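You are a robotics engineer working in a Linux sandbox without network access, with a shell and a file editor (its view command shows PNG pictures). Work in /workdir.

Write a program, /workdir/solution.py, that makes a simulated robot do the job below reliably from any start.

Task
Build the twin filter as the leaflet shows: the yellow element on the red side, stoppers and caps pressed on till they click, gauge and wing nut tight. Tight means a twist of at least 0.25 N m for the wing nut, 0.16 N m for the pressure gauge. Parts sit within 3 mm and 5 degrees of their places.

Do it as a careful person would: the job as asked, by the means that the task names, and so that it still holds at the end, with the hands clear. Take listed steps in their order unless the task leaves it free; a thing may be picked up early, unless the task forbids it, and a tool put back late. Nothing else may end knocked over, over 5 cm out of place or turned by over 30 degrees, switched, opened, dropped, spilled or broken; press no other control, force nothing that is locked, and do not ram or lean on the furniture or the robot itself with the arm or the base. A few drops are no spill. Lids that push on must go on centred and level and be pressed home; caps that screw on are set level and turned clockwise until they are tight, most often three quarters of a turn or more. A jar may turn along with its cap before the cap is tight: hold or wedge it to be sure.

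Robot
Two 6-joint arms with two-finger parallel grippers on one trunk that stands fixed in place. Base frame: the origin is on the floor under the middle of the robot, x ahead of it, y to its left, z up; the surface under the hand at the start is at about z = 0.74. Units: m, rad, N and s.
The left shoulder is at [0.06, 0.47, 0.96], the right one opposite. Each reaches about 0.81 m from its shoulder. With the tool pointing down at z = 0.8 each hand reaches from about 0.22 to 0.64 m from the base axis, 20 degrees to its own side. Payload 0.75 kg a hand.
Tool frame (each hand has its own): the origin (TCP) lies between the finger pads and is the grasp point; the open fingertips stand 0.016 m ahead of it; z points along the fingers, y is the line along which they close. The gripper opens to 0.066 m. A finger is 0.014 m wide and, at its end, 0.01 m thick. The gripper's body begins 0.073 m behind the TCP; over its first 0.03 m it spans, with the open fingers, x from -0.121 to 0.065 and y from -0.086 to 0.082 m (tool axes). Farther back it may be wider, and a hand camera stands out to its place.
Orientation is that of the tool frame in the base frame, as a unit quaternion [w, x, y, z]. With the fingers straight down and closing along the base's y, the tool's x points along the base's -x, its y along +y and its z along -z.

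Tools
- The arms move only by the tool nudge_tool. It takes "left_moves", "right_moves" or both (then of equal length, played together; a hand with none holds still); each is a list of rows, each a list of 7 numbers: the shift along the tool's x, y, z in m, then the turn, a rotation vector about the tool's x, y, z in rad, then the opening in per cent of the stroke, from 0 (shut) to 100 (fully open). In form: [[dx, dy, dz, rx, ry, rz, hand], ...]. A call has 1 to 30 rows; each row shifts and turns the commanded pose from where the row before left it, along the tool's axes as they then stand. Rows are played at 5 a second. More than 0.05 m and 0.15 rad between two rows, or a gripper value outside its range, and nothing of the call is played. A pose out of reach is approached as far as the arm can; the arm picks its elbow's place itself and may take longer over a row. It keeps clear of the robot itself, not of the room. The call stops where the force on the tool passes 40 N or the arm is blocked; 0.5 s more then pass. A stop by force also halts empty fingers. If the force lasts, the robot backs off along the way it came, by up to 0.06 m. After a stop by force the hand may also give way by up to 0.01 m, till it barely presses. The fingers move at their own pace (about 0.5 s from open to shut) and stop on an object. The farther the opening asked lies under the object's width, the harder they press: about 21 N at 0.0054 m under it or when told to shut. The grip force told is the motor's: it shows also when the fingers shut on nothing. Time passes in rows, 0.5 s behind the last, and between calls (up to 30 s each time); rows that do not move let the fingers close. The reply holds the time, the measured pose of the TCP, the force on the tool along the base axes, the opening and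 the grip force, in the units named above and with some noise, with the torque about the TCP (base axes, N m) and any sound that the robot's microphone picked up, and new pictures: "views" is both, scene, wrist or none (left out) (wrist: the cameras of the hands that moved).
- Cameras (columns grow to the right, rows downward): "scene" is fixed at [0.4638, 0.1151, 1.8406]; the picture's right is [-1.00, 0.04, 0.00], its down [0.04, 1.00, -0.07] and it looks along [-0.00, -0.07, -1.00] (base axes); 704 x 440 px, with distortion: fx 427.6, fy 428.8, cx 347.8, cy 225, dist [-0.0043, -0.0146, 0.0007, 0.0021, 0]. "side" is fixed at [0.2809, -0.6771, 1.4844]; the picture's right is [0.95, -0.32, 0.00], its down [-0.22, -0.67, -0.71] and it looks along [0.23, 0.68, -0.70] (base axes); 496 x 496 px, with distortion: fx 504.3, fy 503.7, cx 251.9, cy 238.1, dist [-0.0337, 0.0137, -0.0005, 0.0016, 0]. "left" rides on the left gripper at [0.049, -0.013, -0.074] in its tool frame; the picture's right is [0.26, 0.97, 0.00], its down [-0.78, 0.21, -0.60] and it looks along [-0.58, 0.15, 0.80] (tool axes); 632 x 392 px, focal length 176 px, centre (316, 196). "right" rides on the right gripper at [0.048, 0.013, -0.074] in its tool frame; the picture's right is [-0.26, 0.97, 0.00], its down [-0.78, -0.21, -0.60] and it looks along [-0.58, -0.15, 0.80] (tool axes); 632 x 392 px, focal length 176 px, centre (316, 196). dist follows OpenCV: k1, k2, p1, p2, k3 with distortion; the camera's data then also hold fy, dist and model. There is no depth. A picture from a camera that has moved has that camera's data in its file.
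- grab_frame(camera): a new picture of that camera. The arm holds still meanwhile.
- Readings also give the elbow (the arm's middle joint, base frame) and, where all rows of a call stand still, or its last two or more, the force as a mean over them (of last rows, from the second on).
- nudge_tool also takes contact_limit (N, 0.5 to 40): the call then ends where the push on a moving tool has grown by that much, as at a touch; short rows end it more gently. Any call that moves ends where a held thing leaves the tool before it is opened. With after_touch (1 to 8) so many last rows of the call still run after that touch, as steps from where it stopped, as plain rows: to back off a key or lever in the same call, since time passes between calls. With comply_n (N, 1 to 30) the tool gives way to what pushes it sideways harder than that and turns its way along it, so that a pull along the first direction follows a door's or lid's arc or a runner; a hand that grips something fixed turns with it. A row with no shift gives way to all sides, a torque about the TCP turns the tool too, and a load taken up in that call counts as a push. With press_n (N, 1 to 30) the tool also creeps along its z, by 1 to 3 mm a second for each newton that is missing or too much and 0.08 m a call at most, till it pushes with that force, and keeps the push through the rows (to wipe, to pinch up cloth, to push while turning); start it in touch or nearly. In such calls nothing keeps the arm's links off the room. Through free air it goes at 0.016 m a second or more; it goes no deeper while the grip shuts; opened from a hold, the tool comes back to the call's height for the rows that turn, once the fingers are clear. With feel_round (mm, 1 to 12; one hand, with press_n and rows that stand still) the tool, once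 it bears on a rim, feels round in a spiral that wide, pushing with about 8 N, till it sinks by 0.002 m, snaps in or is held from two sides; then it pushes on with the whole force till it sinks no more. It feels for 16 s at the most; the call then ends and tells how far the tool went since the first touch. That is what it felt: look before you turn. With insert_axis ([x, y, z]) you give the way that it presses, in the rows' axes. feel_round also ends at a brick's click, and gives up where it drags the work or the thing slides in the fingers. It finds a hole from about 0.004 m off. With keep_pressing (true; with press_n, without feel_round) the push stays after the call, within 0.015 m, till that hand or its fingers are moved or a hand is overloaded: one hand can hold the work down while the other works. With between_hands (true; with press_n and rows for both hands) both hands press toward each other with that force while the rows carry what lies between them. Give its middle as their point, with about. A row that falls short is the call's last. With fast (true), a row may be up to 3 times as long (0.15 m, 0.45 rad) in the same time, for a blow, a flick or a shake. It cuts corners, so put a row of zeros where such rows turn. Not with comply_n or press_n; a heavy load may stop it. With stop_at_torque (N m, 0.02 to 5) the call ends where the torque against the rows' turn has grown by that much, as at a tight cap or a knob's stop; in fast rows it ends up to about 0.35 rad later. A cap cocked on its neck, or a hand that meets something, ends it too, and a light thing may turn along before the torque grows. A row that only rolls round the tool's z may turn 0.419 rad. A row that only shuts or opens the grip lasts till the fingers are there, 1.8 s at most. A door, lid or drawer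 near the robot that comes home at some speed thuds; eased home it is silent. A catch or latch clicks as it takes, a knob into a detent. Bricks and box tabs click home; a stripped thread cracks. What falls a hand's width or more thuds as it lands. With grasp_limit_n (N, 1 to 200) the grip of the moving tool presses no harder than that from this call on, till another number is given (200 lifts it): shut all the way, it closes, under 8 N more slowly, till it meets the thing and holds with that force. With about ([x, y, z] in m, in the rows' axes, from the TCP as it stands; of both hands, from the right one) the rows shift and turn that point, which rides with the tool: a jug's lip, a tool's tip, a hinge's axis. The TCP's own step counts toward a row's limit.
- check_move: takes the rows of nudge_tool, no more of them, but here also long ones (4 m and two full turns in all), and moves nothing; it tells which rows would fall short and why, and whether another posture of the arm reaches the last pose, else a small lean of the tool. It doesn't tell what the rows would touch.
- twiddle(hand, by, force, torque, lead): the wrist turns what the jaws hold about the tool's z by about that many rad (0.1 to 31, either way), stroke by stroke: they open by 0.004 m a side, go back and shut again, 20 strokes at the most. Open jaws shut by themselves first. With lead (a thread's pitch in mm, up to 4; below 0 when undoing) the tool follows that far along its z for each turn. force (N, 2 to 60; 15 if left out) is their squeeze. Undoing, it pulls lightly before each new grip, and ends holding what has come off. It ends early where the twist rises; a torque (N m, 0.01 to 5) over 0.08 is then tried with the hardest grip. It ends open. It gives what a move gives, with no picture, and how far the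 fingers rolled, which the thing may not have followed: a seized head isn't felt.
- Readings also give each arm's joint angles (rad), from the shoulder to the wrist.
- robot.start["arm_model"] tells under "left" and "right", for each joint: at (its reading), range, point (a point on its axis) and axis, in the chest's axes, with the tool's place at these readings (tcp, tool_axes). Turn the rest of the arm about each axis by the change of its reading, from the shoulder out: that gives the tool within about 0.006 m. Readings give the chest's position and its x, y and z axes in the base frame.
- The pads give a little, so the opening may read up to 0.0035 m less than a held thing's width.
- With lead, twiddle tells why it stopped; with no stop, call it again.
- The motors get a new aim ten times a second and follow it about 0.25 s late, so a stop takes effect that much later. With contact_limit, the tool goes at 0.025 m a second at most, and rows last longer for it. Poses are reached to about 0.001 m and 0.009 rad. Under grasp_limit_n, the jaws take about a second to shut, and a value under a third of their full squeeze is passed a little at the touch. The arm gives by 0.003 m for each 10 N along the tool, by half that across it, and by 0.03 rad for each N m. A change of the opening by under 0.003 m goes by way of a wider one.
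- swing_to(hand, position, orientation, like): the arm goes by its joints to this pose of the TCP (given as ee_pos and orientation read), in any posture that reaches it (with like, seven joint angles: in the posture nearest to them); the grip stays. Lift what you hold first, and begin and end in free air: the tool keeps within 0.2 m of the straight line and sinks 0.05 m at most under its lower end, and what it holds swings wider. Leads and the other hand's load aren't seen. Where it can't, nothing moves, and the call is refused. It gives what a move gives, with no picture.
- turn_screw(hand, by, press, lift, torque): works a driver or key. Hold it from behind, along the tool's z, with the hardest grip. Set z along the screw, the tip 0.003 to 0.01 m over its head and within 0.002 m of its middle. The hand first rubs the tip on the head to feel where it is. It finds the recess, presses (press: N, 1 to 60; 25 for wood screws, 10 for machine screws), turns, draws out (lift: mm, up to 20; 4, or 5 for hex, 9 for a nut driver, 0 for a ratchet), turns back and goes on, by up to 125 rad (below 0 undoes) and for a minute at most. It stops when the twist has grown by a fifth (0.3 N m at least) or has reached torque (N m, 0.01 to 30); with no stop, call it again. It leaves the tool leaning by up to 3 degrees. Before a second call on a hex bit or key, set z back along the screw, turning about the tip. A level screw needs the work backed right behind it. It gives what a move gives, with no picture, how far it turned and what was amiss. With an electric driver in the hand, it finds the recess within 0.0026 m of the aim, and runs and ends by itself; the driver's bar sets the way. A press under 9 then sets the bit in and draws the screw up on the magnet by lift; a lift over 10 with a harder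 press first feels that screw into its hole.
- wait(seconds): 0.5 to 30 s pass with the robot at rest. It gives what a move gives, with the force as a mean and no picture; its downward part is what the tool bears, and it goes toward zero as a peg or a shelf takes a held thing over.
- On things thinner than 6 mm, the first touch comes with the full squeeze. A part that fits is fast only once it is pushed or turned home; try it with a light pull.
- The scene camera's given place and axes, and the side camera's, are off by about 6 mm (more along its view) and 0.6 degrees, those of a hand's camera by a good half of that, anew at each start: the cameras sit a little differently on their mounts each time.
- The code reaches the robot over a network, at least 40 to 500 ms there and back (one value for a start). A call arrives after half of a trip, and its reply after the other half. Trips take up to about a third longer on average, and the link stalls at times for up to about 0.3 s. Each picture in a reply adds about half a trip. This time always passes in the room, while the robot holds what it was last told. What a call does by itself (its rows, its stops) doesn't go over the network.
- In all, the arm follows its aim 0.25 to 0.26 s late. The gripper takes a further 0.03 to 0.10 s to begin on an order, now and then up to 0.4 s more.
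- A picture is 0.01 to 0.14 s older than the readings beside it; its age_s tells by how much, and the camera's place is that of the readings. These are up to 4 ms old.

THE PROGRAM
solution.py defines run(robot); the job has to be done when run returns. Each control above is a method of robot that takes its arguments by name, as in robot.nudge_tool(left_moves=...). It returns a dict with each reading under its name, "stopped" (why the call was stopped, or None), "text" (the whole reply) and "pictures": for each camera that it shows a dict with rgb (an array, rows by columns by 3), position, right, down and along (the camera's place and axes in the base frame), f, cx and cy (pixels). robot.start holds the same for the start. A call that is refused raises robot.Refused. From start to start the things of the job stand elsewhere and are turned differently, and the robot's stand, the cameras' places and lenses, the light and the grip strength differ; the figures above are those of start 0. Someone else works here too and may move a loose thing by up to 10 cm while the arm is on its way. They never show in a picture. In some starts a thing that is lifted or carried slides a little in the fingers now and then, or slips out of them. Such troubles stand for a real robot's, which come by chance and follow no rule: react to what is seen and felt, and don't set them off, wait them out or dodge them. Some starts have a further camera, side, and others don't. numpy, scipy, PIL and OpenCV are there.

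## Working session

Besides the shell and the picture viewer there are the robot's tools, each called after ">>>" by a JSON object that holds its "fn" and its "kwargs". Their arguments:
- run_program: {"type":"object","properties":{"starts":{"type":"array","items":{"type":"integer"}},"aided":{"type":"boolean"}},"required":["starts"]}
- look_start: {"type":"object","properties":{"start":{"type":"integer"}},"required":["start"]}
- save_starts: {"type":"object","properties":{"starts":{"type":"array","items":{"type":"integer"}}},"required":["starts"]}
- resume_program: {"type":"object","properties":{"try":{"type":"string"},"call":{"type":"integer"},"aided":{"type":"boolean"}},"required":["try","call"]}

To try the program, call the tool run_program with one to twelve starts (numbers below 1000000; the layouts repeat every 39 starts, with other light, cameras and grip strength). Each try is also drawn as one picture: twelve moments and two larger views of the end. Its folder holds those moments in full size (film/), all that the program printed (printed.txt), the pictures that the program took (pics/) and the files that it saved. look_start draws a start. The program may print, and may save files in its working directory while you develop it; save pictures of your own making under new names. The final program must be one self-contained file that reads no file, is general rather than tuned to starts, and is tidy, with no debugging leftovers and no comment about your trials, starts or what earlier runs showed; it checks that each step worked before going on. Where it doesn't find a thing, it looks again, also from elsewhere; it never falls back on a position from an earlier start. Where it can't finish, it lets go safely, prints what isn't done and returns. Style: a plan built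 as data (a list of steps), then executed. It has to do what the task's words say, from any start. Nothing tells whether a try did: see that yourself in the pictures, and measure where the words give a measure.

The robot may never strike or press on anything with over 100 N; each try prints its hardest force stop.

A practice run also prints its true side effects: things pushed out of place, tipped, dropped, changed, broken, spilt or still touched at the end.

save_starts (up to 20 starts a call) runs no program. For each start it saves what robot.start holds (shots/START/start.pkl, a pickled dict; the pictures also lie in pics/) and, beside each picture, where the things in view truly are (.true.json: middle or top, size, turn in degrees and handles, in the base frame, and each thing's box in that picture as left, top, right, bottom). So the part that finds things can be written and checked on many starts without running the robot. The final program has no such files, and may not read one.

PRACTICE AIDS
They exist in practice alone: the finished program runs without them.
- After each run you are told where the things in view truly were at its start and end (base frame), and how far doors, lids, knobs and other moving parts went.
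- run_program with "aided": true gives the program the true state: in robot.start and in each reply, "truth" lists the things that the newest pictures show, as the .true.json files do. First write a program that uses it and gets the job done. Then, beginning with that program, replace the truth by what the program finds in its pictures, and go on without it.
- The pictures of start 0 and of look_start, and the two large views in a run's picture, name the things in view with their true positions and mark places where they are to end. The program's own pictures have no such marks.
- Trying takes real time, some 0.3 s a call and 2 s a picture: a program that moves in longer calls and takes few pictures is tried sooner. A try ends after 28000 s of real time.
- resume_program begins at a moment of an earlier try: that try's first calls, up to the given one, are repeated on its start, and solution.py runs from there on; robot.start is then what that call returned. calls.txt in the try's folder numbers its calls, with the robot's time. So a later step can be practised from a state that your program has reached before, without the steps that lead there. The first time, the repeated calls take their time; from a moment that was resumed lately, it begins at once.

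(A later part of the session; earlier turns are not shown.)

```bash
cd /workdir; cat src/a_geometry.py src/b_shapes.py
```

```text
import math
from copy import copy
from dataclasses import dataclass, replace
from functools import lru_cache
from itertools import chain, combinations

import cv2
import numpy as np
from scipy.sparse.csgraph import dijkstra
from scipy.spatial import ConvexHull
from scipy.spatial.transform import Rotation

MM = 0.001
DEG = math.pi / 180
UP = np.array([0.0, 0.0, 1.0])
TABLE = 0.74
SIDES = ("left", "right")


# ---------------------------------------------------------------- rigid motions

def rot(vector):
    return cv2.Rodrigues(np.asarray(vector, float).reshape(3, 1))[0]


def rotvec(matrix):
    return Rotation.from_matrix(matrix).as_rotvec()


def rot_z(angle):
    c, s = math.cos(angle), math.sin(angle)
    return np.array([[c, -s, 0], [s, c, 0], [0, 0, 1]])


def frame(origin=(0, 0, 0), axes=None):
    pose = np.eye(4)
    pose[:3, 3] = origin
    if axes is not None:
        pose[:3, :3] = axes
    return pose


def inverse(pose):
    return frame(-pose[:3, :3].T @ pose[:3, 3], pose[:3, :3].T)


def apply(pose, points):
    return np.asarray(points, float) @ pose[:3, :3].T + pose[:3, 3]


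def shifted(pose, shift):
    return frame(pose[:3, 3] + shift, pose[:3, :3])


def nudged(pose, twist):
    """The pose shifted by twist[:3] and turned about its own origin by twist[3:]."""
    return frame(pose[:3, 3] + twist[:3], rot(twist[3:]) @ pose[:3, :3])


def offset(start, end):
    """The twist that takes start to end, see nudged."""
    return np.r_[end[:3, 3] - start[:3, 3], rotvec(end[:3, :3] @ start[:3, :3].T)]


def norm(vector):
    return float(np.linalg.norm(vector))


def unit(vector):
    return np.asarray(vector, float) / max(norm(vector), 1e-12)


def skew(v):
    return np.array([[0, -v[2], v[1]], [v[2], 0, -v[0]], [-v[1], v[0], 0.0]])


def lever(arm):
    """Maps a twist about one point to the same motion about a point that lies arm away."""
    matrix = np.eye(6)
    matrix[:3, 3:] = -skew(arm)
    return matrix


def turn_between(start, end):
    """The smallest turn, as a rotation vector, that takes one direction to the other."""
    axis = np.cross(start, end)
    return unit(axis) * math.atan2(norm(axis), float(np.dot(start, end)))


def heading(vector):
    return math.atan2(vector[1], vector[0])


def tilt(pose):
    return math.acos(max(-1.0, min(1.0, pose[2, 2])))


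def spread(shift, turn):
    """The covariance of a twist, from standard deviations in mm and degrees."""
    return np.diag(np.r_[np.broadcast_to(shift, 3) * MM, np.broadcast_to(turn, 3) * DEG] ** 2)
from a_geometry import *  #dev


# ---------------------------------------------------------------- shapes

class Shape:
    """A body of upright round and convex pieces. Sizes are given in mm.

    rounds: (x, y, radius, bore radius, bottom, top); slabs: (outline, bottom, top), the
    outline counter-clockwise; marks: polylines that show as edges but hide nothing;
    lumps: corner lists of convex pieces that hide but show no edges.
    """

    def __init__(self, rounds=(), slabs=(), marks=(), lumps=(), pitch=3.0):
        self.rounds = np.array(rounds, float).reshape(-1, 6) * MM
        self.slabs = [(np.array(outline, float) * MM, low * MM, high * MM) for outline, low, high in slabs]
        self.pitch = pitch * MM
        lines, circles = [np.array(mark, float) * MM for mark in marks], []
        for outline, low, high in self.slabs:
            loop = np.vstack([outline, outline[:1]])
            lines += [np.c_[loop, np.full(len(loop), z)] for z in (low, high)]
            lines += [np.array([[x, y, low], [x, y, high]]) for x, y in outline if high - low > 2 * self.pitch]
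        for x, y, radius, bore, low, high in self.rounds:
            heights = (low, high) if high - low > 1.5 * MM else (high,)
            circles += [(x, y, r, z) for r in (radius, bore) if r > 0 for z in heights]
        samples = [self.along(a, b) for line in lines for a, b in zip(line, line[1:])]
        samples += [self.around(*circle) for circle in circles]
        self.points = np.vstack([points for points, _ in samples])
        self.tangents = np.vstack([tangents for _, tangents in samples])
        self.low, self.high = self.points.min(0), self.points.max(0)
        self.middle = (self.low + self.high) / 2
        self.reach = float(np.linalg.norm(self.points - self.middle, axis=1).max())
        self.lumps = [np.array(lump, float) * MM for lump in lumps]
        hulls = [np.unique(ConvexHull(lump).equations.round(7), axis=0) for lump in self.lumps]
        pieces = [self.faces(*slab) for slab in self.slabs] + [(hull[:, :3], -hull[:, 3]) for hull in hulls]
        self.normals = np.vstack([normals for normals, _ in pieces] + [np.zeros((0, 3))])
        self.limits = np.concatenate([limits for _, limits in pieces] + [[]])[:, None]
        self.pieces = np.cumsum([0] + [len(limits) for _, limits in pieces])[:-1]

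    def along(self, start, end):
        count = max(1, int(norm(end - start) / self.pitch / 1.5))
        share = (np.arange(count)[:, None] + 0.5) / count
        return start + share * (end - start), np.tile(unit(end - start), (count, 1))

    def around(self, x, y, radius, z):
        count = max(12, int(2 * math.pi * radius / self.pitch))
        angle = np.arange(count) * 2 * math.pi / count
        cos, sin = np.cos(angle), np.sin(angle)
        return np.c_[x + radius * cos, y + radius * sin, np.full(count, z)], np.c_[-sin, cos, 0 * cos]

    @staticmethod
    def faces(outline, low, high):
        side = np.roll(outline, -1, 0) - outline
        normals = np.c_[side[:, 1], -side[:, 0], np.zeros(len(side))] / np.linalg.norm(side, axis=1)[:, None]
        return np.vstack([normals, UP, -UP]), np.r_[(normals[:, :2] * outline).sum(1), high, -low]

    def edges(self, eye):
        """Points and tangents of all edges, the round pieces' outlines from this eye included."""
        points, tangents = [self.points], [self.tangents]
        for x, y, radius, _, low, high in self.rounds:
            if high - low < 3.5 * MM:
                continue
            away = eye[:2] - (x, y)
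            half = math.acos(min(1.0, radius / max(norm(away), 1e-6)))
            for angle in (heading(away) - half, heading(away) + half):
                foot = np.array([x + radius * math.cos(angle), y + radius * math.sin(angle), low])
                line = self.along(foot, foot + UP * (high - low))
                points.append(line[0])
                tangents.append(line[1])
        return np.vstack(points), np.vstack(tangents)

    def hides(self, points, eye, grow=-0.3 * MM):
        """Which of the points the body, grown by that much, hides from the eye."""
        ray = eye - points
        ray = np.where(np.abs(ray) < 1e-9, 1e-9, ray)
        hidden = np.zeros(len(points), bool)
        if len(self.pieces):
            rate = self.normals @ ray.T + 1e-13
            step = (self.limits + grow - self.normals @ points.T) / rate
            enter = np.maximum.reduceat(np.where(rate < 0, step, 0), self.pieces)
            leave = np.minimum.reduceat(np.where(rate < 0, 1, step), self.pieces)
            hidden |= (np.minimum(leave, 1) > np.maximum(enter, 0)).any(0)
        if len(self.rounds):
            x, y, radius, bore, low, high = self.rounds.T[:, :, None]
            dx, dy = points[:, 0] - x, points[:, 1] - y
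            flat = ray[:, 0] ** 2 + ray[:, 1] ** 2
            nearest = -(dx * ray[:, 0] + dy * ray[:, 1]) / flat
            miss = (dx ** 2 + dy ** 2) / flat - nearest ** 2
            outer = np.sqrt(((radius + grow) ** 2 / flat - miss).clip(0))
            inner = np.sqrt((((bore > 0) * (bore - grow).clip(0)) ** 2 / flat - miss).clip(0))
            bottom, top = (low - grow - points[:, 2]) / ray[:, 2], (high + grow - points[:, 2]) / ray[:, 2]
            enter = np.maximum(np.minimum(bottom, top), nearest - outer).clip(0)
            leave = np.minimum(np.maximum(bottom, top), nearest + outer).clip(None, 1)
            hidden |= ((leave > enter) & ((enter < nearest - inner) | (leave > nearest + inner))).any(0)
        return hidden

    def distance(self, points):
        """How far each point lies from the body, bores counted as filled; below 0 inside."""
        best = np.full(len(points), 1.0)
        for piece in np.split(self.normals @ points.T - self.limits, self.pieces)[1:]:
            best = np.minimum(best, piece.max(0))
        for x, y, radius, _, low, high in self.rounds:
            side = np.hypot(points[:, 0] - x, points[:, 1] - y) - radius
            end = np.maximum(low - points[:, 2], points[:, 2] - high)
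            best = np.minimum(best, np.hypot(side.clip(0), end.clip(0)) + np.maximum(side, end).clip(None, 0))
        return best


def box(x0, x1, y0, y1, corner=0.0):
    if not corner:
        return [(x0, y0), (x1, y0), (x1, y1), (x0, y1)]
    c = corner
    return [(x0 + c, y0), (x1 - c, y0), (x1, y0 + c), (x1, y1 - c),
            (x1 - c, y1), (x0 + c, y1), (x0, y1 - c), (x0, y0 + c)]
```

```bash
cd /workdir; cat src/c_arm.py
```

```text
from b_shapes import *  #dev


# ---------------------------------------------------------------- the arms

SHOULDER = np.array([0.06, 0.47, 0.0])
UPPER_ARM = np.array([0.0596, 0.0, 0.3])
FOREARM = 0.3
HAND = 0.1997
STROKE = 0.066
JOINT_LOW = np.array([-2.9, -1.7, 0.42, -2.9, 0.1, -2.97])
JOINT_HIGH = np.array([2.9, 1.17, 2.95, 2.9, 2.14, 2.97])
STIFFNESS = np.array([43.0, 265.0, 227.0, 10.0, 37.0, 10.4])
LINK_WEIGHTS = (7.8, 10.9, 11.3)
ROW_SHIFT, ROW_TURN, MOST_ROWS = 0.045, 0.14, 30
STRAIN = 26.0


class Trouble(Exception):
    """A step did not go as planned; it may be tried again."""


class Lost(Trouble):
    """Things may no longer be where they were thought to be."""


def turns(axis, angles):
    """A stack of rotations about one of the coordinate axes."""
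    cos, sin = np.cos(angles), np.sin(angles)
    a, b = (axis + 1) % 3, (axis + 2) % 3
    stack = np.zeros(np.shape(angles) + (3, 3))
    stack[..., axis, axis] = 1
    stack[..., a, a], stack[..., a, b], stack[..., b, a], stack[..., b, b] = cos, -sin, sin, cos
    return stack


def frames(origins, axes):
    origins = np.asarray(origins, float)
    stack = np.zeros(np.broadcast_shapes(origins.shape[:-1], axes.shape[:-2]) + (4, 4))
    stack[..., :3, :3], stack[..., :3, 3], stack[..., 3, 3] = axes, origins, 1
    return stack


def pointing(azimuth, lean):
    """Tool axes for fingers that point down, leaning towards the azimuth, and close level."""
    return turns(2, azimuth) @ np.diag([-1.0, 1.0, -1.0]) @ turns(1, -np.asarray(lean, float))


class Linkage:
    """The geometry of one arm. Joint vectors and poses may come in stacks."""

    def __init__(self, root):
        self.root, self.shoulder = root, root[:3, 3]

    def links(self, joints):
        """Elbow, wrist, tool pose and the six joint axes."""
        link, axes = self.root[:3, :3], []
        for index, axis in enumerate((2, 1, 1, 2, 1, 2)):
            link = link @ turns(axis, joints[..., index])
            axes.append(link[..., axis])
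            if index == 1:
                elbow = self.shoulder + link @ UPPER_ARM
        wrist = elbow + FOREARM * axes[3]
        return elbow, wrist, frames(wrist + HAND * axes[5], link), np.stack(axes, -2)

    def forward(self, joints):
        return self.links(joints)[2]

    def inverse(self, poses):
        """Joint angles for tool poses, elbow up; a wrist out of reach gives a straight elbow."""
        poses = inverse(self.root) @ poses
        x, y, z = np.moveaxis(poses[..., :3, 3] - HAND * poses[..., :3, 2], -1, 0)
        upper, kink = norm(UPPER_ARM), math.atan2(UPPER_ARM[0], UPPER_ARM[2])
        bend = np.arccos(((x * x + y * y + z * z - upper ** 2 - FOREARM ** 2) / (2 * upper * FOREARM)).clip(-1, 1))
        waist = np.arctan2(y, x)
        lift = np.arctan2(np.hypot(x, y), z) - np.arctan2(FOREARM * np.sin(bend), upper + FOREARM * np.cos(bend))
        rest = np.swapaxes(turns(2, waist) @ turns(1, lift + bend), -1, -2) @ poses[..., :3, :3]
        return np.stack([waist, lift - kink, bend + kink, np.arctan2(rest[..., 1, 2], rest[..., 0, 2]),
                         np.arccos(rest[..., 2, 2].clip(-1, 1)), np.arctan2(rest[..., 2, 1], -rest[..., 2, 0])], -1)

    def jacobian(self, joints):
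        """The tool's twist for each joint's turn, one joint a column."""
        elbow, wrist, tool, axes = self.links(joints)
        pivots = np.array([self.shoulder, self.shoulder, elbow, wrist, wrist, wrist])
        return np.c_[np.cross(axes, tool[:3, 3] - pivots), axes].T

    def burden(self, joints):
        """The torque of the arm's own weight on each joint."""
        elbow, wrist, tool, axes = self.links(joints)
        pivots = np.array([self.shoulder, self.shoulder, elbow, wrist, wrist, wrist])
        centres = (0.24 * self.shoulder + 0.76 * elbow, (elbow + wrist) / 2, apply(tool, (-0.01, 0, -0.11)))
        torque = np.zeros(6)
        for centre, weight, carriers in zip(centres, LINK_WEIGHTS, (2, 3, 6)):
            torque[:carriers] -= weight * np.cross(axes, centre - pivots)[:carriers, 2]
        return torque


class Play:
    """Learns how far each joint's command has to lead the joint, for sag and for friction.

    The lead is: drift + sag * load + sense * (friction + growth * |load|). A Kalman filter keeps
    these terms, and with them the error of the commanded pose, which the robot does not tell.
    """

    def __init__(self):
        drift, sag = [0, 0, 5e-3, 0, 0, 0], [0, -0.5, -0.5, -0.1, -0.1, 0]
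        friction, growth = [3.5e-3, 12e-3, 4e-3, 3.5e-3, 4.5e-3, 3.5e-3], [0, 0.25, 0.3, 0.1, 0.1, 0]
        self.terms = np.r_[drift, sag, friction, growth]
        doubt = np.r_[[0.002] * 3, [0.01] * 3, [3e-3] * 6, [0.2] * 6, 1e-3, 4e-3, 3e-3, [1.5e-3] * 3, [0.1] * 6]
        self.cov = np.diag(doubt ** 2)

    @staticmethod
    def basis(load, sense):
        return np.hstack([np.eye(6), np.diag(load), np.diag(sense), np.diag(sense * np.abs(load))])

    def lead(self, load, sense):
        return self.basis(load, sense) @ self.terms

    def forget_command(self):
        self.cov[:6], self.cov[:, :6] = 0, 0
        self.cov[:6, :6] = spread(5, 1)

    def sure(self):
        return np.trace(self.cov[:3, :3]) < (6 * MM) ** 2

    def learn(self, lead, load, sense, travel, jacobian):
        """Takes in the lead seen after a free move; gives the twist by which the command is off."""
        self.cov[6:12, 6:12] += np.eye(6) * 3e-3 ** 2 * min(1.0, 0.02 + norm(travel))
        basis = self.basis(load, sense)
        rows = np.hstack([-np.linalg.inv(jacobian), basis])
        scatter = np.where(np.abs(travel) > 2e-3, 2e-3, 6e-3)
        gain = self.cov @ rows.T @ np.linalg.inv(rows @ self.cov @ rows.T + np.diag(scatter ** 2))
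        change = gain @ (lead - basis @ self.terms)
        self.cov -= gain @ rows @ self.cov
        self.terms += change[6:]
        return change[:6]


class Arm:
    """Moves one arm along joint paths. Joints and poses are the true ones: readings plus offsets."""

    def __init__(self, robot, side):
        self.robot, self.side = robot, side
        sign = 1 if side == "left" else -1
        self.linkage = self.nominal = Linkage(frame(np.round(robot.start["chest position"], 2) + SHOULDER * (1, sign, 1)))
        self.signs = np.array([-sign, 1, 1, -sign, 1, -sign])
        right, down = np.array([0.256 * sign, 0.9667, 0]), np.array([-0.7757, 0.2056 * sign, -0.5966])
        axes = Rotation.from_matrix(np.array([right, down, np.cross(right, down)]).T).as_matrix()
        self.mount = frame((0.0486, -0.013 * sign, -0.074), axes)
        self.offsets, self.sense, self.play = np.zeros(6), np.zeros(6), Play()
        self.jaws, self.heard = STROKE, []
        self.part = self.held = self.grasp = None
        self.take(robot.start)
        self.command = self.nominal.forward(self.read)

    def take(self, reply):
        self.reply = reply
        self.read = np.array(reply[self.side + "_joint angles"])[[0, 1, 3, 4, 5, 6]] * self.signs
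        self.opening, self.twist = reply[self.side + "_opening"], reply[self.side + "_ft_torque"][2]
        self.strained = norm(reply[self.side + "_contact_force"]) > STRAIN
        self.heard += [line for line in reply["text"].lower().splitlines() if line.startswith("heard")]

    @property
    def joints(self):
        return self.read + self.offsets

    @property
    def pose(self):
        return self.linkage.forward(self.joints)

    def solve(self, poses):
        return self.linkage.inverse(poses)

    def room(self, joints):
        """How far the joints are from the nearest end of their ranges; below 0 out of reach."""
        read = joints - self.offsets
        return np.minimum(np.minimum(read - JOINT_LOW, JOINT_HIGH - read).min(-1), joints[..., 2] - JOINT_LOW[2])

    def aim(self, joints, sense):
        """The joint command under which the arm comes to rest at these joints."""
        return joints - self.offsets + self.play.lead(self.linkage.burden(joints) / STIFFNESS, sense)

    def lag(self):
        """How far each joint stands behind its command, beyond its play."""
        return self.nominal.inverse(self.command) - self.aim(self.joints, self.sense)

    def send(self, aims, views="none", **options):
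        """Plays joint commands as rows of tool moves; a stop ends them with Trouble."""
        poses, last = [], self.command
        for goal in self.nominal.forward(np.array(aims)):
            twist = offset(last, goal)
            count = math.ceil(max(norm(twist[:3]) / ROW_SHIFT, norm(twist[3:]) / ROW_TURN, 1e-3))
            poses += [nudged(last, twist * (index + 1) / count) for index in range(count)]
            last = goal
        while poses:
            batch, poses = [self.command] + poses[:MOST_ROWS], poses[MOST_ROWS:]
            steps = [inverse(start) @ end for start, end in zip(batch, batch[1:])]
            rows = [np.r_[step[:3, 3], rotvec(step[:3, :3]), 100 * self.jaws / STROKE].tolist() for step in steps]
            try:
                self.take(self.robot.nudge_tool(**{self.side + "_moves": rows}, views=views, **options))
            except self.robot.Refused as refusal:
                raise Trouble(f"the {self.side} arm refused a move: {refusal}") from refusal
            self.command = batch[-1]
            if "out of reach" in self.reply["text"] and not self.reply["stopped"]:
                self.command = self.nominal.forward(self.aim(self.joints, self.sense))
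                self.play.forget_command()
            if self.reply["stopped"]:
                self.command, self.sense = self.nominal.forward(self.read), np.zeros(6)
                self.play.forget_command()
                raise Lost(f"the {self.side} arm was stopped: {self.reply['stopped']}")

    def follow(self, path, wrench=None, free=True, **options):
        """Goes through the joint waypoints, taking up each joint's play before it turns back.

        A wrench (force and torque about the TCP) is what the tool is to exert meanwhile.
        """
        start = here = self.joints
        aims = []
        for index, goal in enumerate(path):
            moved = np.abs(goal - here) > 1e-3
            sense = np.where(moved, np.sign(goal - here), self.sense)
            if index == 0 and norm(sense - self.sense) > 0 and len(path) > 1:
                aims.append(self.aim(here, sense))
            self.sense, here = sense, np.where(moved, goal, here)
            aims.append(self.aim(goal, sense))
            if wrench is not None:
                aims[-1] += self.linkage.jacobian(goal).T @ wrench / STIFFNESS
        self.send(aims + aims[-1:] * 2, **options)
        if free and wrench is None and (np.abs(self.lag()).max() < 0.06 or not self.play.sure()):
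            aimed, reach = self.nominal.inverse(self.command), self.command[:3, 3] - self.nominal.shoulder
            twist = self.play.learn(aimed - self.read, self.linkage.burden(self.joints) / STIFFNESS, self.sense,
                                    self.joints - start, lever(-reach) @ self.nominal.jacobian(aimed))
            self.command = nudged(self.command, lever(reach) @ twist)

    def line(self, goal, pitch=0.01, start=None):
        """Joint waypoints for a straight move of the tool."""
        start = self.pose if start is None else start
        twist = offset(start, goal)
        count = math.ceil(max(norm(twist[:3]), 0.15 * norm(twist[3:]), 1e-6) / pitch)
        return self.solve(np.array([nudged(start, twist * (index + 1) / count) for index in range(count)]))

    def glide(self, goal, pitch=0.01, **options):
        path = self.line(goal, pitch)
        if self.room(path).min() < -0.06:
            raise Trouble(f"the {self.side} arm cannot reach that far")
        self.follow(path, **options)

    def lift(self, rise):
        """Goes straight up, as far as the arm can; a shoulder that sticks is asked again."""
        goal = shifted(self.pose, UP * rise)
        for _ in range(3):
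            path = self.line(goal)
            path = path[np.cumprod(self.room(path) > min(-0.03, self.room(self.joints))).astype(bool)]
            if len(path):
                self.follow(path)
            if self.pose[2, 3] > goal[2, 3] - 8 * MM:
                return

    def settle(self, goal, within=0.8 * MM, point=(0, 0, 0), tries=6):
        """Corrects the pose till that point of the tool is where it should be; gives the miss."""
        for attempt in range(tries + 1):
            miss = norm(apply(goal, point) - apply(self.pose, point))
            if attempt == tries or (miss < within and norm(offset(self.pose, goal)[3:]) < 0.6 * DEG):
                return miss
            self.glide(goal)

    def relax(self, wrench):
        """Takes the strain off the joints where they stand, but for that wrench."""
        self.sense = np.zeros(6)
        self.follow([self.joints], wrench=wrench)

    def stay(self, rows=1, **options):
        self.send([self.nominal.inverse(self.command)] * rows, **options)

    def grip(self, width, **options):
        """Opens or shuts the jaws where the arm stands and waits till they are there."""
        self.jaws = min(max(width, 0.0), STROKE)
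        self.stay(3, **options)
```

```bash
cd /workdir; cat src/d_fitting.py src/e_parts.py
```

```text
from c_arm import *  #dev


# ---------------------------------------------------------------- pictures and edge fitting

def to_tones(rgb):
    """Brightness and two colour differences, scaled so that like steps count alike."""
    red, green, blue = np.moveaxis(np.sqrt(np.asarray(rgb, np.float32) + 12) * 16, -1, 0)
    return np.stack([(red + green + blue) / 3, (red - green) * 0.8, (red + green - 2 * blue) * 0.4], -1)


class Picture:
    """One camera picture, made a plain pinhole view, with its edge maps.

    screens are the bodies (shape and pose) that may hide what is looked for.
    """

    BINS = 8

    def __init__(self, data):
        self.rgb = np.ascontiguousarray(data["rgb"])
        self.focal = np.array([data["f"], data.get("fy", data["f"])], float)
        self.centre = np.array([data["cx"], data["cy"]], float) - 0.5
        if "dist" in data:
            matrix = np.array([[self.focal[0], 0, self.centre[0]], [0, self.focal[1], self.centre[1]], [0, 0, 1]])
            self.rgb = cv2.undistort(self.rgb, matrix, np.array(data["dist"], float))
        axes = np.array([data["right"], data["down"], data["along"]], float).T
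        self.pose = frame(data["position"], Rotation.from_matrix(axes).as_matrix())
        self.height, self.width = self.rgb.shape[:2]
        self.tones = cv2.GaussianBlur(to_tones(self.rgb), (0, 0), 0.6)
        self.maps, self.screens = {}, []

    def among(self, bodies, shape, pose):
        """The same picture, screened also by those of the bodies that may hide some of this one."""
        view, eye = copy(self), self.pose[:3, 3]
        way, view.screens = apply(pose, shape.middle) - eye, list(self.screens)
        for other, other_pose in bodies:
            towards = apply(other_pose, other.middle) - eye
            sines = np.clip([shape.reach / norm(way), other.reach / norm(towards)], 0, 1)
            itself = other is shape and norm(way - towards) < 0.6 * shape.reach
            if not itself and math.acos(min(1.0, unit(way) @ unit(towards))) < np.arcsin(sines).sum():
                view.screens.append((other, other_pose))
        return view

    def pixels(self, local):
        """Pixels of points given in the camera's own frame."""
        return local[..., :2] / local[..., 2:].clip(5 * MM) * self.focal + self.centre

    def project(self, points):
        return self.pixels(apply(inverse(self.pose), points))

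    def rays(self, pixels):
        flat = (np.asarray(pixels, float) - self.centre) / self.focal
        return np.concatenate([flat, np.ones(flat.shape[:-1] + (1,))], -1) @ self.pose[:3, :3].T

    def on_level(self, pixels, z):
        rays = self.rays(pixels)
        return self.pose[:3, 3] + rays * (z - self.pose[2, 3]) / rays[..., 2:].clip(None, -1e-3)

    def in_sight(self, points):
        """Which of the points lie in the picture and behind no screen."""
        local = apply(inverse(self.pose), points)
        pixels = self.pixels(local)
        seen = (local[:, 2] > 0.015) & ((pixels > 3) & (pixels < (self.width - 4, self.height - 4))).all(1)
        for shape, pose in self.screens:
            if seen.any():
                back = inverse(pose)
                seen[seen] = ~shape.hides(apply(back, points[seen]), apply(back, self.pose[:3, 3]), 1.0 * MM)
        return seen

    def sample(self, maps, pixels, layers):
        """The maps' values at the pixels, each from its own layer."""
        column = (pixels[..., 0] + 0.5).astype(int).clip(0, self.width - 1)
        row = (pixels[..., 1] + 0.5).astype(int).clip(0, self.height - 1)
        return maps[layers, row, column].astype(np.float32)

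    def direction(self, normals):
        return np.round(np.arctan2(normals[:, 1], normals[:, 0]) / math.pi * self.BINS).astype(int) % self.BINS

    def edges(self):
        """For each pixel, how clear an edge it is and the angle of that edge's normal."""
        if "edges" not in self.maps:
            gx, gy = (cv2.Sobel(self.tones, cv2.CV_32F, *order, scale=1 / 8) for order in ((1, 0), (0, 1)))
            xx, yy, xy = (gx * gx).sum(2), (gy * gy).sum(2), (gx * gy).sum(2)
            power = np.hypot(xx - yy, 2 * xy)
            self.maps["edges"] = power / (power + 0.7 * cv2.blur(power, (7, 7)) + 9), np.arctan2(2 * xy, xx - yy) / 2
        return self.maps["edges"]

    def edge_map(self, slack):
        """For each edge direction, how well an edge within slack pixels agrees with it."""
        if slack not in self.maps:
            strength, angle = self.edges()
            kernel, layers = cv2.getStructuringElement(cv2.MORPH_ELLIPSE, (2 * slack + 1,) * 2), []
            for index in range(self.BINS):
                agreement = np.cos(2 * (angle - index * math.pi / self.BINS)).clip(0)
                wide = cv2.GaussianBlur(cv2.dilate(strength * agreement * agreement ** 2, kernel), (0, 0), 0.6 * slack)
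                layers.append(wide - 0.5 * cv2.blur(wide, (25, 25)))
            self.maps[slack] = np.array(layers, np.float16)
        return self.maps[slack]

    def edge_peaks(self, pixels, normals, span):
        """Offsets and weights of the edges that cross each normal within span pixels."""
        steps = np.arange(-span - 1, span + 1.01, 0.5)
        line = pixels[:, None] + steps[:, None] * normals[:, None]
        across = normals[:, None, ::-1] * (1, -1)
        profile = sum(cv2.remap(self.tones, (line + side * across).astype(np.float32), None, cv2.INTER_LINEAR,
                                borderMode=cv2.BORDER_REPLICATE) for side in (-1, 0, 1)) / 3
        slope = np.linalg.norm(profile[:, 2:] - profile[:, :-2], axis=2)
        before, here, after = slope[:, :-2], slope[:, 1:-1], slope[:, 2:]
        bend = (2 * here - before - after).clip(1e-6)
        offsets = steps[2:-2] + 0.25 * ((after - before) / bend).clip(-1, 1)
        weights = here ** 2 / (here ** 2 + 25 + 0.1 * slope.max(1, keepdims=True) ** 2)
        weights = weights * ((here > before) & (here >= after))
        best = np.argsort(-weights, axis=1)[:, :4]
        return np.take_along_axis(offsets, best, 1), np.take_along_axis(weights, best, 1)


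@dataclass
class Fit:
    """A fitted pose, its covariance, the share of edge points found and how many were in view."""
    pose: np.ndarray
    cov: np.ndarray
    score: float
    count: int
    surprise: float = 0.0

    def merit(self):
        return (self.score - 0.3) * math.sqrt(self.count) - 0.03 * self.surprise


def visible_edges(picture, shape, pose):
    """The shape's edge points (turned, about its origin) in sight, with their pixels and normals."""
    eye = apply(inverse(pose), picture.pose[:3, 3])
    points, tangents = shape.edges(eye)
    keep = np.flatnonzero(~shape.hides(points, eye))
    keep = keep[picture.in_sight(apply(pose, points[keep]))]
    pixels, ahead = picture.project(apply(pose, points[keep] + np.array([0, MM])[:, None, None] * tangents[keep]))
    normals = (ahead - pixels)[:, ::-1] * (1, -1) / np.linalg.norm(ahead - pixels, axis=1, keepdims=True).clip(1e-9)
    return points[keep] @ pose[:3, :3].T, pixels, normals


def pixel_rates(picture, pose, arms):
    """How the pixels of points at arms from the pose's origin move with a twist: (n, 2, 6)."""
    axes = picture.pose[:3, :3]
    local = (arms + pose[:3, 3] - picture.pose[:3, 3]) @ axes
    depth = local[:, 2, None, None]
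    shift = (axes.T[:2] - (local[:, :2, None] / depth) * axes.T[2]) / depth * picture.focal[:, None]
    return np.concatenate([shift, np.cross(arms[:, None], shift)], 2)


def refine(pictures, shape, pose, prior, cov, blurs=(2.5, 1.5, 0.9, 0.6)):
    """Pulls the shape's edges onto the pictures' edges, held by a prior pose with covariance."""
    stiffness = np.linalg.inv(cov)
    firmness, score, count = stiffness, 0.0, 0
    for blur in blurs:
        rows, offsets, weights = [], [], []
        for picture in pictures:
            arms, pixels, normals = visible_edges(picture, shape, pose)
            if len(arms):
                rows.append(np.einsum("ni,nij->nj", normals, pixel_rates(picture, pose, arms)))
                peaks = picture.edge_peaks(pixels, normals, math.ceil(2 * blur + 1))
                offsets.append(peaks[0])
                weights.append(peaks[1])
        if sum(map(len, rows)) < 8:
            return Fit(pose, cov, 0.0, 0)
        rows, offsets, weights = np.vstack(rows), np.vstack(offsets), np.vstack(weights)
        count, twist, pull = len(rows), np.zeros(6), offset(pose, prior)
        trust = min(1.0, math.sqrt(60 / count)) / max(blur, 0.8) ** 2
        for _ in range(4):
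            match = weights * np.exp(-0.5 * ((offsets - (rows @ twist)[:, None]) / blur) ** 2)
            share = match / (match.sum(1, keepdims=True) + 0.2)
            firmness = stiffness + trust * (rows.T * share.sum(1)) @ rows
            twist = np.linalg.solve(firmness, trust * rows.T @ (share * offsets).sum(1) + stiffness @ pull)
        score = float((weights * np.exp(-0.5 * (offsets - (rows @ twist)[:, None]) ** 2 / 0.8)).max(1).mean())
        pose = nudged(pose, twist)
    error = offset(prior, pose)
    return Fit(pose, np.linalg.inv(firmness), score, count, float(error @ stiffness @ error))


def edge_probes(pictures, shape, pose, most):
    """Up to most of the shape's edge points in sight, by picture: (picture, points, edge directions)."""
    seen = [(picture, *visible_edges(picture, shape, pose)) for picture in pictures]
    share, probes = min(1.0, most / max(1, sum(len(entry[1]) for entry in seen))), []
    for picture, arms, _, normals in seen:
        chosen = np.linspace(0, len(arms) - 1, round(share * len(arms))).astype(int)
        if len(chosen):
            probes.append((picture, arms[chosen], picture.direction(normals[chosen])))
    return probes


def rate_twists(probes, pose, twists, slack):
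    """How well the probes meet edges after each twist of the pose, and their pixels then."""
    turnings = Rotation.from_rotvec(twists[:, 3:]).as_matrix().transpose(0, 2, 1)
    values, pixels = [], []
    for picture, arms, bins in probes:
        axes, origins = picture.pose[:3, :3], pose[:3, 3] + twists[:, :3] - picture.pose[:3, 3]
        pixels.append(picture.pixels(arms @ (turnings @ axes) + (origins @ axes)[:, None]))
        values.append(picture.sample(picture.edge_map(slack), pixels[-1], bins))
    return np.hstack(values).mean(1), np.hstack(pixels)


def likely_poses(pictures, shape, prior, cov, keep, tries):
    """Tries many poses around the prior against the edge maps; gives the best that differ."""
    probes = edge_probes(pictures, shape, prior, 160)
    if sum(len(arms) for _, arms, _ in probes) < 8:
        return [prior]
    rng, root = np.random.default_rng(0), np.linalg.cholesky(cov)

    def rate(draws, slack):
        scores, pixels = rate_twists(probes, prior, draws @ root.T, slack)
        return scores - 0.003 * (draws ** 2).sum(1), pixels

    rates = np.vstack([pixel_rates(picture, prior, arms) for picture, arms, _ in probes]) @ root
    gains, ways = np.linalg.eigh(np.einsum("nij,nik->jk", rates, rates) / len(rates))
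    draws = np.vstack([np.zeros(6), rng.normal(size=(tries, 6))])
    for slack, jitter in ((3, 2.5), (3, 1.5), (1, 0.8)):
        best = draws[np.argsort(-rate(draws, slack)[0])[:min(40, tries // 20)]]
        steps = np.minimum(0.5, jitter / np.sqrt(gains.clip(1e-9))) / 1.5
        draws = np.vstack([best, np.repeat(best, 12, 0) + (rng.normal(size=(len(best) * 12, 6)) * steps) @ ways.T])
    scores, pixels = rate(draws, 1)
    found = []
    for index in np.argsort(-scores)[:200]:
        if all(np.abs(pixels[index] - pixels[other]).mean() > 1.5 for other in found):
            found.append(index)
            if len(found) == keep:
                break
    return [nudged(prior, root @ draws[index]) for index in found]


def locate(pictures, shape, prior, cov, keep=3, tries=1500):
    """The best fit of the shape near the prior pose."""
    starts = likely_poses(pictures, shape, prior, cov, keep, tries)
    return max((refine(pictures, shape, start, prior, cov) for start in starts), key=Fit.merit)


def track(pictures, shape, pose, close, wide):
    """The fit close to the pose, or one from the wider prior where that is clearly better."""
    near, far = locate(pictures, shape, pose, close, 2, 500), locate(pictures, shape, pose, wide)
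    return (far, True) if far.score > near.score + 0.08 else (near, False)


def scan(picture, shape, area, yaws=(-math.pi, math.pi), keep=6):
    """Finds a large upright thing on the table anywhere in the area (x0, x1, y0, y1)."""
    spots = np.mgrid[area[0]:area[1]:0.012, area[2]:area[3]:0.012, TABLE:TABLE + 1].reshape(3, -1).T
    edges, axes, best = picture.edge_map(3), picture.pose[:3, :3], []
    local = ((spots - picture.pose[:3, 3]) @ axes).astype(np.float32)
    for yaw in np.arange(*yaws, 0.012 / shape.reach):
        arms, _, normals = visible_edges(picture, shape, frame(spots.mean(0), rot_z(yaw)))
        chosen = np.linspace(0, len(arms) - 1, min(len(arms), 90)).astype(int)
        pixels = picture.pixels(local[:, None] + (arms[chosen] @ axes).astype(np.float32))
        scores = picture.sample(edges, pixels, picture.direction(normals[chosen])).mean(1)
        best += [(scores[index], frame(spots[index], rot_z(yaw))) for index in np.argsort(-scores)[:2]]
    poses = []
    for _, pose in sorted(best, key=lambda entry: -entry[0]):
        apart = [offset(pose, other) for other in poses]
        if len(poses) < keep and all(norm(twist[:3]) + shape.reach * norm(twist[3:]) > 0.03 for twist in apart):
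            poses.append(pose)
    fits = [locate([picture], shape, pose, spread((8, 8, 10), (0.6, 0.6, 3)), keep=2, tries=500) for pose in poses]
    return max(fits, key=Fit.merit)
from d_fitting import *  #dev


# ---------------------------------------------------------------- the things of the job

def base_shape():
    rounds = [(0, 17.8, 3.6, 0, 29.8, 184.4), (0, -36, 11.6, 5.6, 29.8, 41.3)]
    marks = [[(x, -55.7, z) for x, z in ((-44.8, 11.9), (44.8, 11.9), (44.8, 24.2), (-44.8, 24.2), (-44.8, 11.9))]]
    rim = [(0, 70), (69.4, 70), (69.4, 61.2), (76.8, 61.2), (76.8, 70), (111.7, 70), (122, 59.7), (122, 45.7),
           (113.2, 45.7), (113.2, 38.3), (122, 38.3), (122, 0)]
    for side in (-1, 1):
        rounds += [(58 * side, 17.8, *sizes) for sizes in ((20.7, 0, 29.8, 43.7), (18, 0, 46, 46), (7, 0, 46, 65.7))]
        rounds += [(82 * side, -36, *sizes) for sizes in ((15.7, 0, 29.8, 32.2), (7.05, 0, 32.2, 43.9), (5.5, 4, 46.3, 46.3))]
        marks += [[(x * side, y * half, 8) for x, y in rim] for half in (-1, 1)]
    plate = [(x, y, z) for x, y in box(-122, 122, -70, 70, 10.3) for z in (0, 7.6)]
    return Shape(rounds, [(box(-104.5, 104.5, -55.7, 51.8), 9.8, 29.8)], marks, [plate])


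def board_shapes():
    """The two wooden boards that are fixed to the table beside the base."""
    posts = [(x, y, radius, bore, 8.8, 20.8) for x in (-45, 45) for y, radius, bore in ((30, 18.9, 0), (-45, 12.9, 8))]
    rests = [(box(x - 19, x + 19, y - 1.9, y + 1.9), 8.8, 14.8) for x in (-45, 45) for y in (10.5, 49.5)]
    pegs = [(-45, -35, 11.9, 5.1, 8.8, 20), (45, -35, 3, 0, 8.8, 15.2)]
    rails = [(box(x - 4.7, x + 4.7, 15, 64.6), 8.8, 18) for x in (-45, 45)]
    return (Shape(posts, [(box(-84.7, 84.7, -69.7, 69.7), 0.5, 8.8)] + rests),
            Shape(pegs, [(box(-94.9, 94.9, -69.7, 69.7), 0.5, 8.8)] + rails))


def leaflet_shape():
    sheet = [(-208, 0, 4), (208, 0, 4), (208, 149, 261), (-208, 149, 261)]
    return Shape(marks=[sheet + sheet[:1]], lumps=[sheet + [(x, y, 0) for x in (-208, 208) for y in (0, 160)]], pitch=6)


@lru_cache(None)
def finger_shape(half_mm):
    """Both fingers, as they hide things from the hand's camera."""
    blade = [(8, 0, 16), (-1, 0, 16), (8, 2, 16), (-1, 2, 16), (19, 5, -37), (19, 23, -37), (-23, 6, -50),
             (-23, 25, -50), (19, 7, -58), (19, 25, -58), (-21, 7, -58), (-21, 25, -58)]
    knuckle = [(x, y, z) for x, z in ((19, -36), (27, -41), (30, -49), (27, -56), (19, -58)) for y in (5.5, 25)]
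    root = [(x, y, z) for x in (-20, 20) for y in (7, 25) for z in (-58, -73)]
    lumps = [[(x, side * (half_mm + y), z) for x, y, z in lump] for lump in (blade, knuckle, root) for side in (-1, 1)]
    rail = [(x, y, z) for x in (-25, 22) for y in (-100, 100) for z in (-69, -90)]
    return Shape(marks=[[(8, half_mm, 16), (-1, half_mm, 16)]], lumps=lumps + [rail])


def circle(radius, z, x=0.0):
    angles = np.linspace(0, 2 * math.pi, max(12, int(1.5 * radius)) + 1)
    return [(x + radius * math.cos(angle), radius * math.sin(angle), z) for angle in angles]


def turned(*pieces, bands=(), pitch=2.0):
    """A round part from its pieces (radius, bore, bottom, top) and the bands (radius, z) round it."""
    return Shape([(0, 0, *piece) for piece in pieces], marks=[circle(*band) for band in bands], pitch=pitch)


def nut_shape():
    wing = [(8, 2.9), (13.1, 4.4), (23.6, 14.2), (23.8, 23.8), (19.2, 27), (11.1, 21.9), (7.6, 13)]
    marks = [[(side * x, y, z) for x, z in wing] for side in (-1, 1) for y in (-2.45, 2.45)]
    marks += [[(side * x, y, z) for y in (-2.45, 2.45)] for side in (-1, 1) for x, z in wing[2:6]]
    lumps = [[(side * x, y, z) for x, z in wing for y in (-2.45, 2.45)] for side in (-1, 1)]
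    return Shape([(0, 0, 8.7, 4.4, 0.7, 12.9)], marks=marks, lumps=lumps, pitch=1.5)


def yoke_shape():
    holes = [circle(radius, z, x) for x, radius in ((-58.1, 5.85), (0, 4.75), (58.1, 5.85)) for z in (0.4, 11.6)]
    return Shape(slabs=[(box(-75, 75, -12.9, 12.9), 0.4, 11.6)], marks=holes, pitch=2.0)


@dataclass(frozen=True)
class Grip:
    """A way to hold a part: its width there and how low the fingertips reach on it, in mm.

    With cant, the hand comes tipped sideways and the part rights itself between the pads. A grip
    that is not firm slips off under a hard twist.
    """
    width: float
    tips: float
    along: float = 0.0
    azimuth: float = 0.0
    cant: float = 0.0
    cost: float = 0.0
    firm: bool = True

    def fits(self, opening):
        return -5 < opening / MM - self.width < 2


@dataclass(frozen=True, eq=False)
class Kind:
    """A sort of part. Its origin lies under its middle as it stands; sizes are in mm.

    rests are the tilts about its x, in degrees, at which it can lie on a level surface.
    """
    name: str
    paints: str
    shape: Shape
    height: float
    grips: tuple
    rests: tuple
    count: int = 1
    round: bool = True
    reversible: bool = False


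BASE, BOARDS, LEAFLET = base_shape(), board_shapes(), leaflet_shape()
BOARD_TOP, BLOCK_TOP = 9 * MM, 30 * MM
CAP_SHAPE = turned((11.87, 0, 0.7, 17.2), bands=((7.4, 0.7),), pitch=1.5)
ELEMENT_SHAPE = turned((16.7, 7.6, 0.5, 74.9), bands=((16.7, 5.5), (16.7, 70.4)))
ELEMENT_GRIPS = (Grip(34, 53), Grip(34, 35, cost=0.6), Grip(34, 8, cost=4))
GAUGE_SHAPE = turned((4.75, 0, 0.8, 8.9), (7.7, 0, 8.9, 17.6), (20, 0, 17.6, 33.7), (17.84, 0, 35, 35))
STOPPER_SHAPE = turned((7.1, 0, 1, 10.5), (15.96, 0, 10.5, 13.5), (7.64, 0, 13.5, 26.5), pitch=1.5)
TUBE_SHAPE = turned((24.8, 22.2, 1.2, 114.9), bands=((25.45, 23.3), (25.45, 81.8)), pitch=2.5)
TUBE_GRIPS = (Grip(50, 92), Grip(50, 60, cost=0.6), Grip(50, 15, cost=4))
LID_SHAPE = turned((21.35, 0, 2.5, 8.6), (26.25, 0, 8.6, 20.2), (4.7, 0, 20.2, 28.7))
YOKE_GRIPS = tuple(Grip(26, 5 if cant else 2, along, cant=cant * DEG, cost=(along / 22) ** 2 + 0.3 * abs(cant))
                   for along in (0, -18, 18, -46, 46) for cant in (0, -10, 10))
NUT_GRIPS = (Grip(48, 14, azimuth=math.pi / 2, firm=False), Grip(18, 5, cost=0.3))

GAUGE = Kind("pressure gauge", "black grey", GAUGE_SHAPE, 35, (Grip(40, 20),), (0, 48, 90, 180))
RED_CAP = Kind("red port cap", "red", CAP_SHAPE, 18, (Grip(24, 4.5),), (0, 90, 180))
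BLUE_CAP = Kind("blue port cap", "blue", CAP_SHAPE, 18, (Grip(24, 4.5),), (0, 90, 180))
RING = Kind("seal ring", "black", turned((26.75, 21.8, 0.8, 4.6)), 5, (Grip(54, 0.6),), (0, 17), count=2,
            reversible=True)
YELLOW_ELEMENT = Kind("yellow filter element", "yellow", ELEMENT_SHAPE, 75, ELEMENT_GRIPS, (0, 90, 180))
WHITE_ELEMENT = Kind("white filter element", "grey", ELEMENT_SHAPE, 75, ELEMENT_GRIPS, (0, 90, 180))
STOPPER = Kind("green stopper", "green", STOPPER_SHAPE, 27, (Grip(16, 17.5), Grip(32, 6, cost=2)), (0, 46, 123, 180),
               count=2)
TUBE = Kind("polished tube", "black grey", TUBE_SHAPE, 115, TUBE_GRIPS, (0, 90), count=2)
LID = Kind("tube lid", "grey", LID_SHAPE, 30, (Grip(53, 8.5),), (0, 90, 157), count=2)
YOKE = Kind("blue yoke", "blue", yoke_shape(), 12, YOKE_GRIPS, (0, 90), round=False, reversible=True)
NUT = Kind("wing nut", "yellow", nut_shape(), 27, NUT_GRIPS, (0, 90, 180), round=False)
EDGEWISE_YOKE = Kind("blue yoke", "blue", Shape(slabs=[(box(-75, 75, -5.6, 5.6), 0.4, 25.6)], pitch=2.0), 26,
                     tuple(Grip(53, 14, along, cost=abs(along) / 40) for along in (0, -25, 25)), (0,), round=False)
KINDS = (YOKE, RED_CAP, BLUE_CAP, YELLOW_ELEMENT, WHITE_ELEMENT, LID, GAUGE, STOPPER, TUBE, RING, NUT)


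@dataclass(frozen=True)
class Step:
    """One step of the leaflet: a part, where its origin goes on the base and how it is put on.

    mouths are the heights over that place at which the part may catch on its way down, and rest the
    height at which it stops by itself, all in mm. onto is the kind of part that it sits on, where
    that is not the base; twist is the least twist of a screwed part; berth is the least gap, in mm,
    that the hand keeps from other things; with sways the part is worked through its last mouth.
    """
    name: str
    kind: Kind
    place: tuple
    way: str
    mouths: tuple
    rest: float = 0.0
    onto: Kind = None
    twist: float = 0.0
    berth: float = 1.2
    sways: bool = False

    @property
    def seat(self):
        return frame(np.array(self.place) * MM)


@dataclass(eq=False)
class Part:
    """One part as it is known. Once it is on the base it has its step and its pose on the base.

    doubted tells that it once seemed to have moved; twist is what it last took to turn it.
    """
    kind: Kind
    pose: np.ndarray
    cov: np.ndarray
    step: Step = None
    on_base: np.ndarray = None
    done: bool = False
    doubted: bool = False
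    twist: float = 0.0

    @property
    def middle(self):
        return apply(self.pose, self.kind.shape.middle)

    @property
    def top(self):
        return apply(self.pose, self.kind.shape.points)[:, 2].max()


SEATS = (("red", -58), ("blue", 58))
PLAN = [
    Step("screw in the pressure gauge", GAUGE, (0, -36, 34.3), "screw", (7,), 3.3, twist=0.16, berth=4.5),
    Step("press the red cap on the red port", RED_CAP, (-82, -36, 32.5), "press", (14,), 1.5),
    Step("press the blue cap on the blue port", BLUE_CAP, (82, -36, 32.5), "press", (14,), 1.5),
    *[Step(f"lay a seal ring on the {side} side", RING, (x, 17.8, 29.8), "lay", (39, 16), 2, sways=True)
      for side, x in SEATS],
    Step("set the yellow element on the red side", YELLOW_ELEMENT, (-58, 17.8, 46), "lay", (22.5,)),
    Step("set the white element on the blue side", WHITE_ELEMENT, (58, 17.8, 46), "lay", (22.5,)),
    Step("press a stopper into the yellow element", STOPPER, (-58, 17.8, 111), "press", (10,), 1, YELLOW_ELEMENT),
    Step("press a stopper into the white element", STOPPER, (58, 17.8, 111), "press", (10,), 1, WHITE_ELEMENT),
    *[Step(f"set a tube on the {side} side", TUBE, (x, 17.8, 34.8), "lay", (103, 11)) for side, x in SEATS],
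    *[Step(f"put a lid on the {side} side", LID, (x, 17.8, 141.8), "lay", (8,), onto=TUBE) for side, x in SEATS],
    Step("lay the yoke over the rod and the lids", YOKE, (0, 17.8, 161.8), "lay", (22.6, 8.7)),
    Step("screw on the wing nut", NUT, (0, 17.8, 173.8), "screw", (10.6,), 7.5, twist=0.25),
]
```

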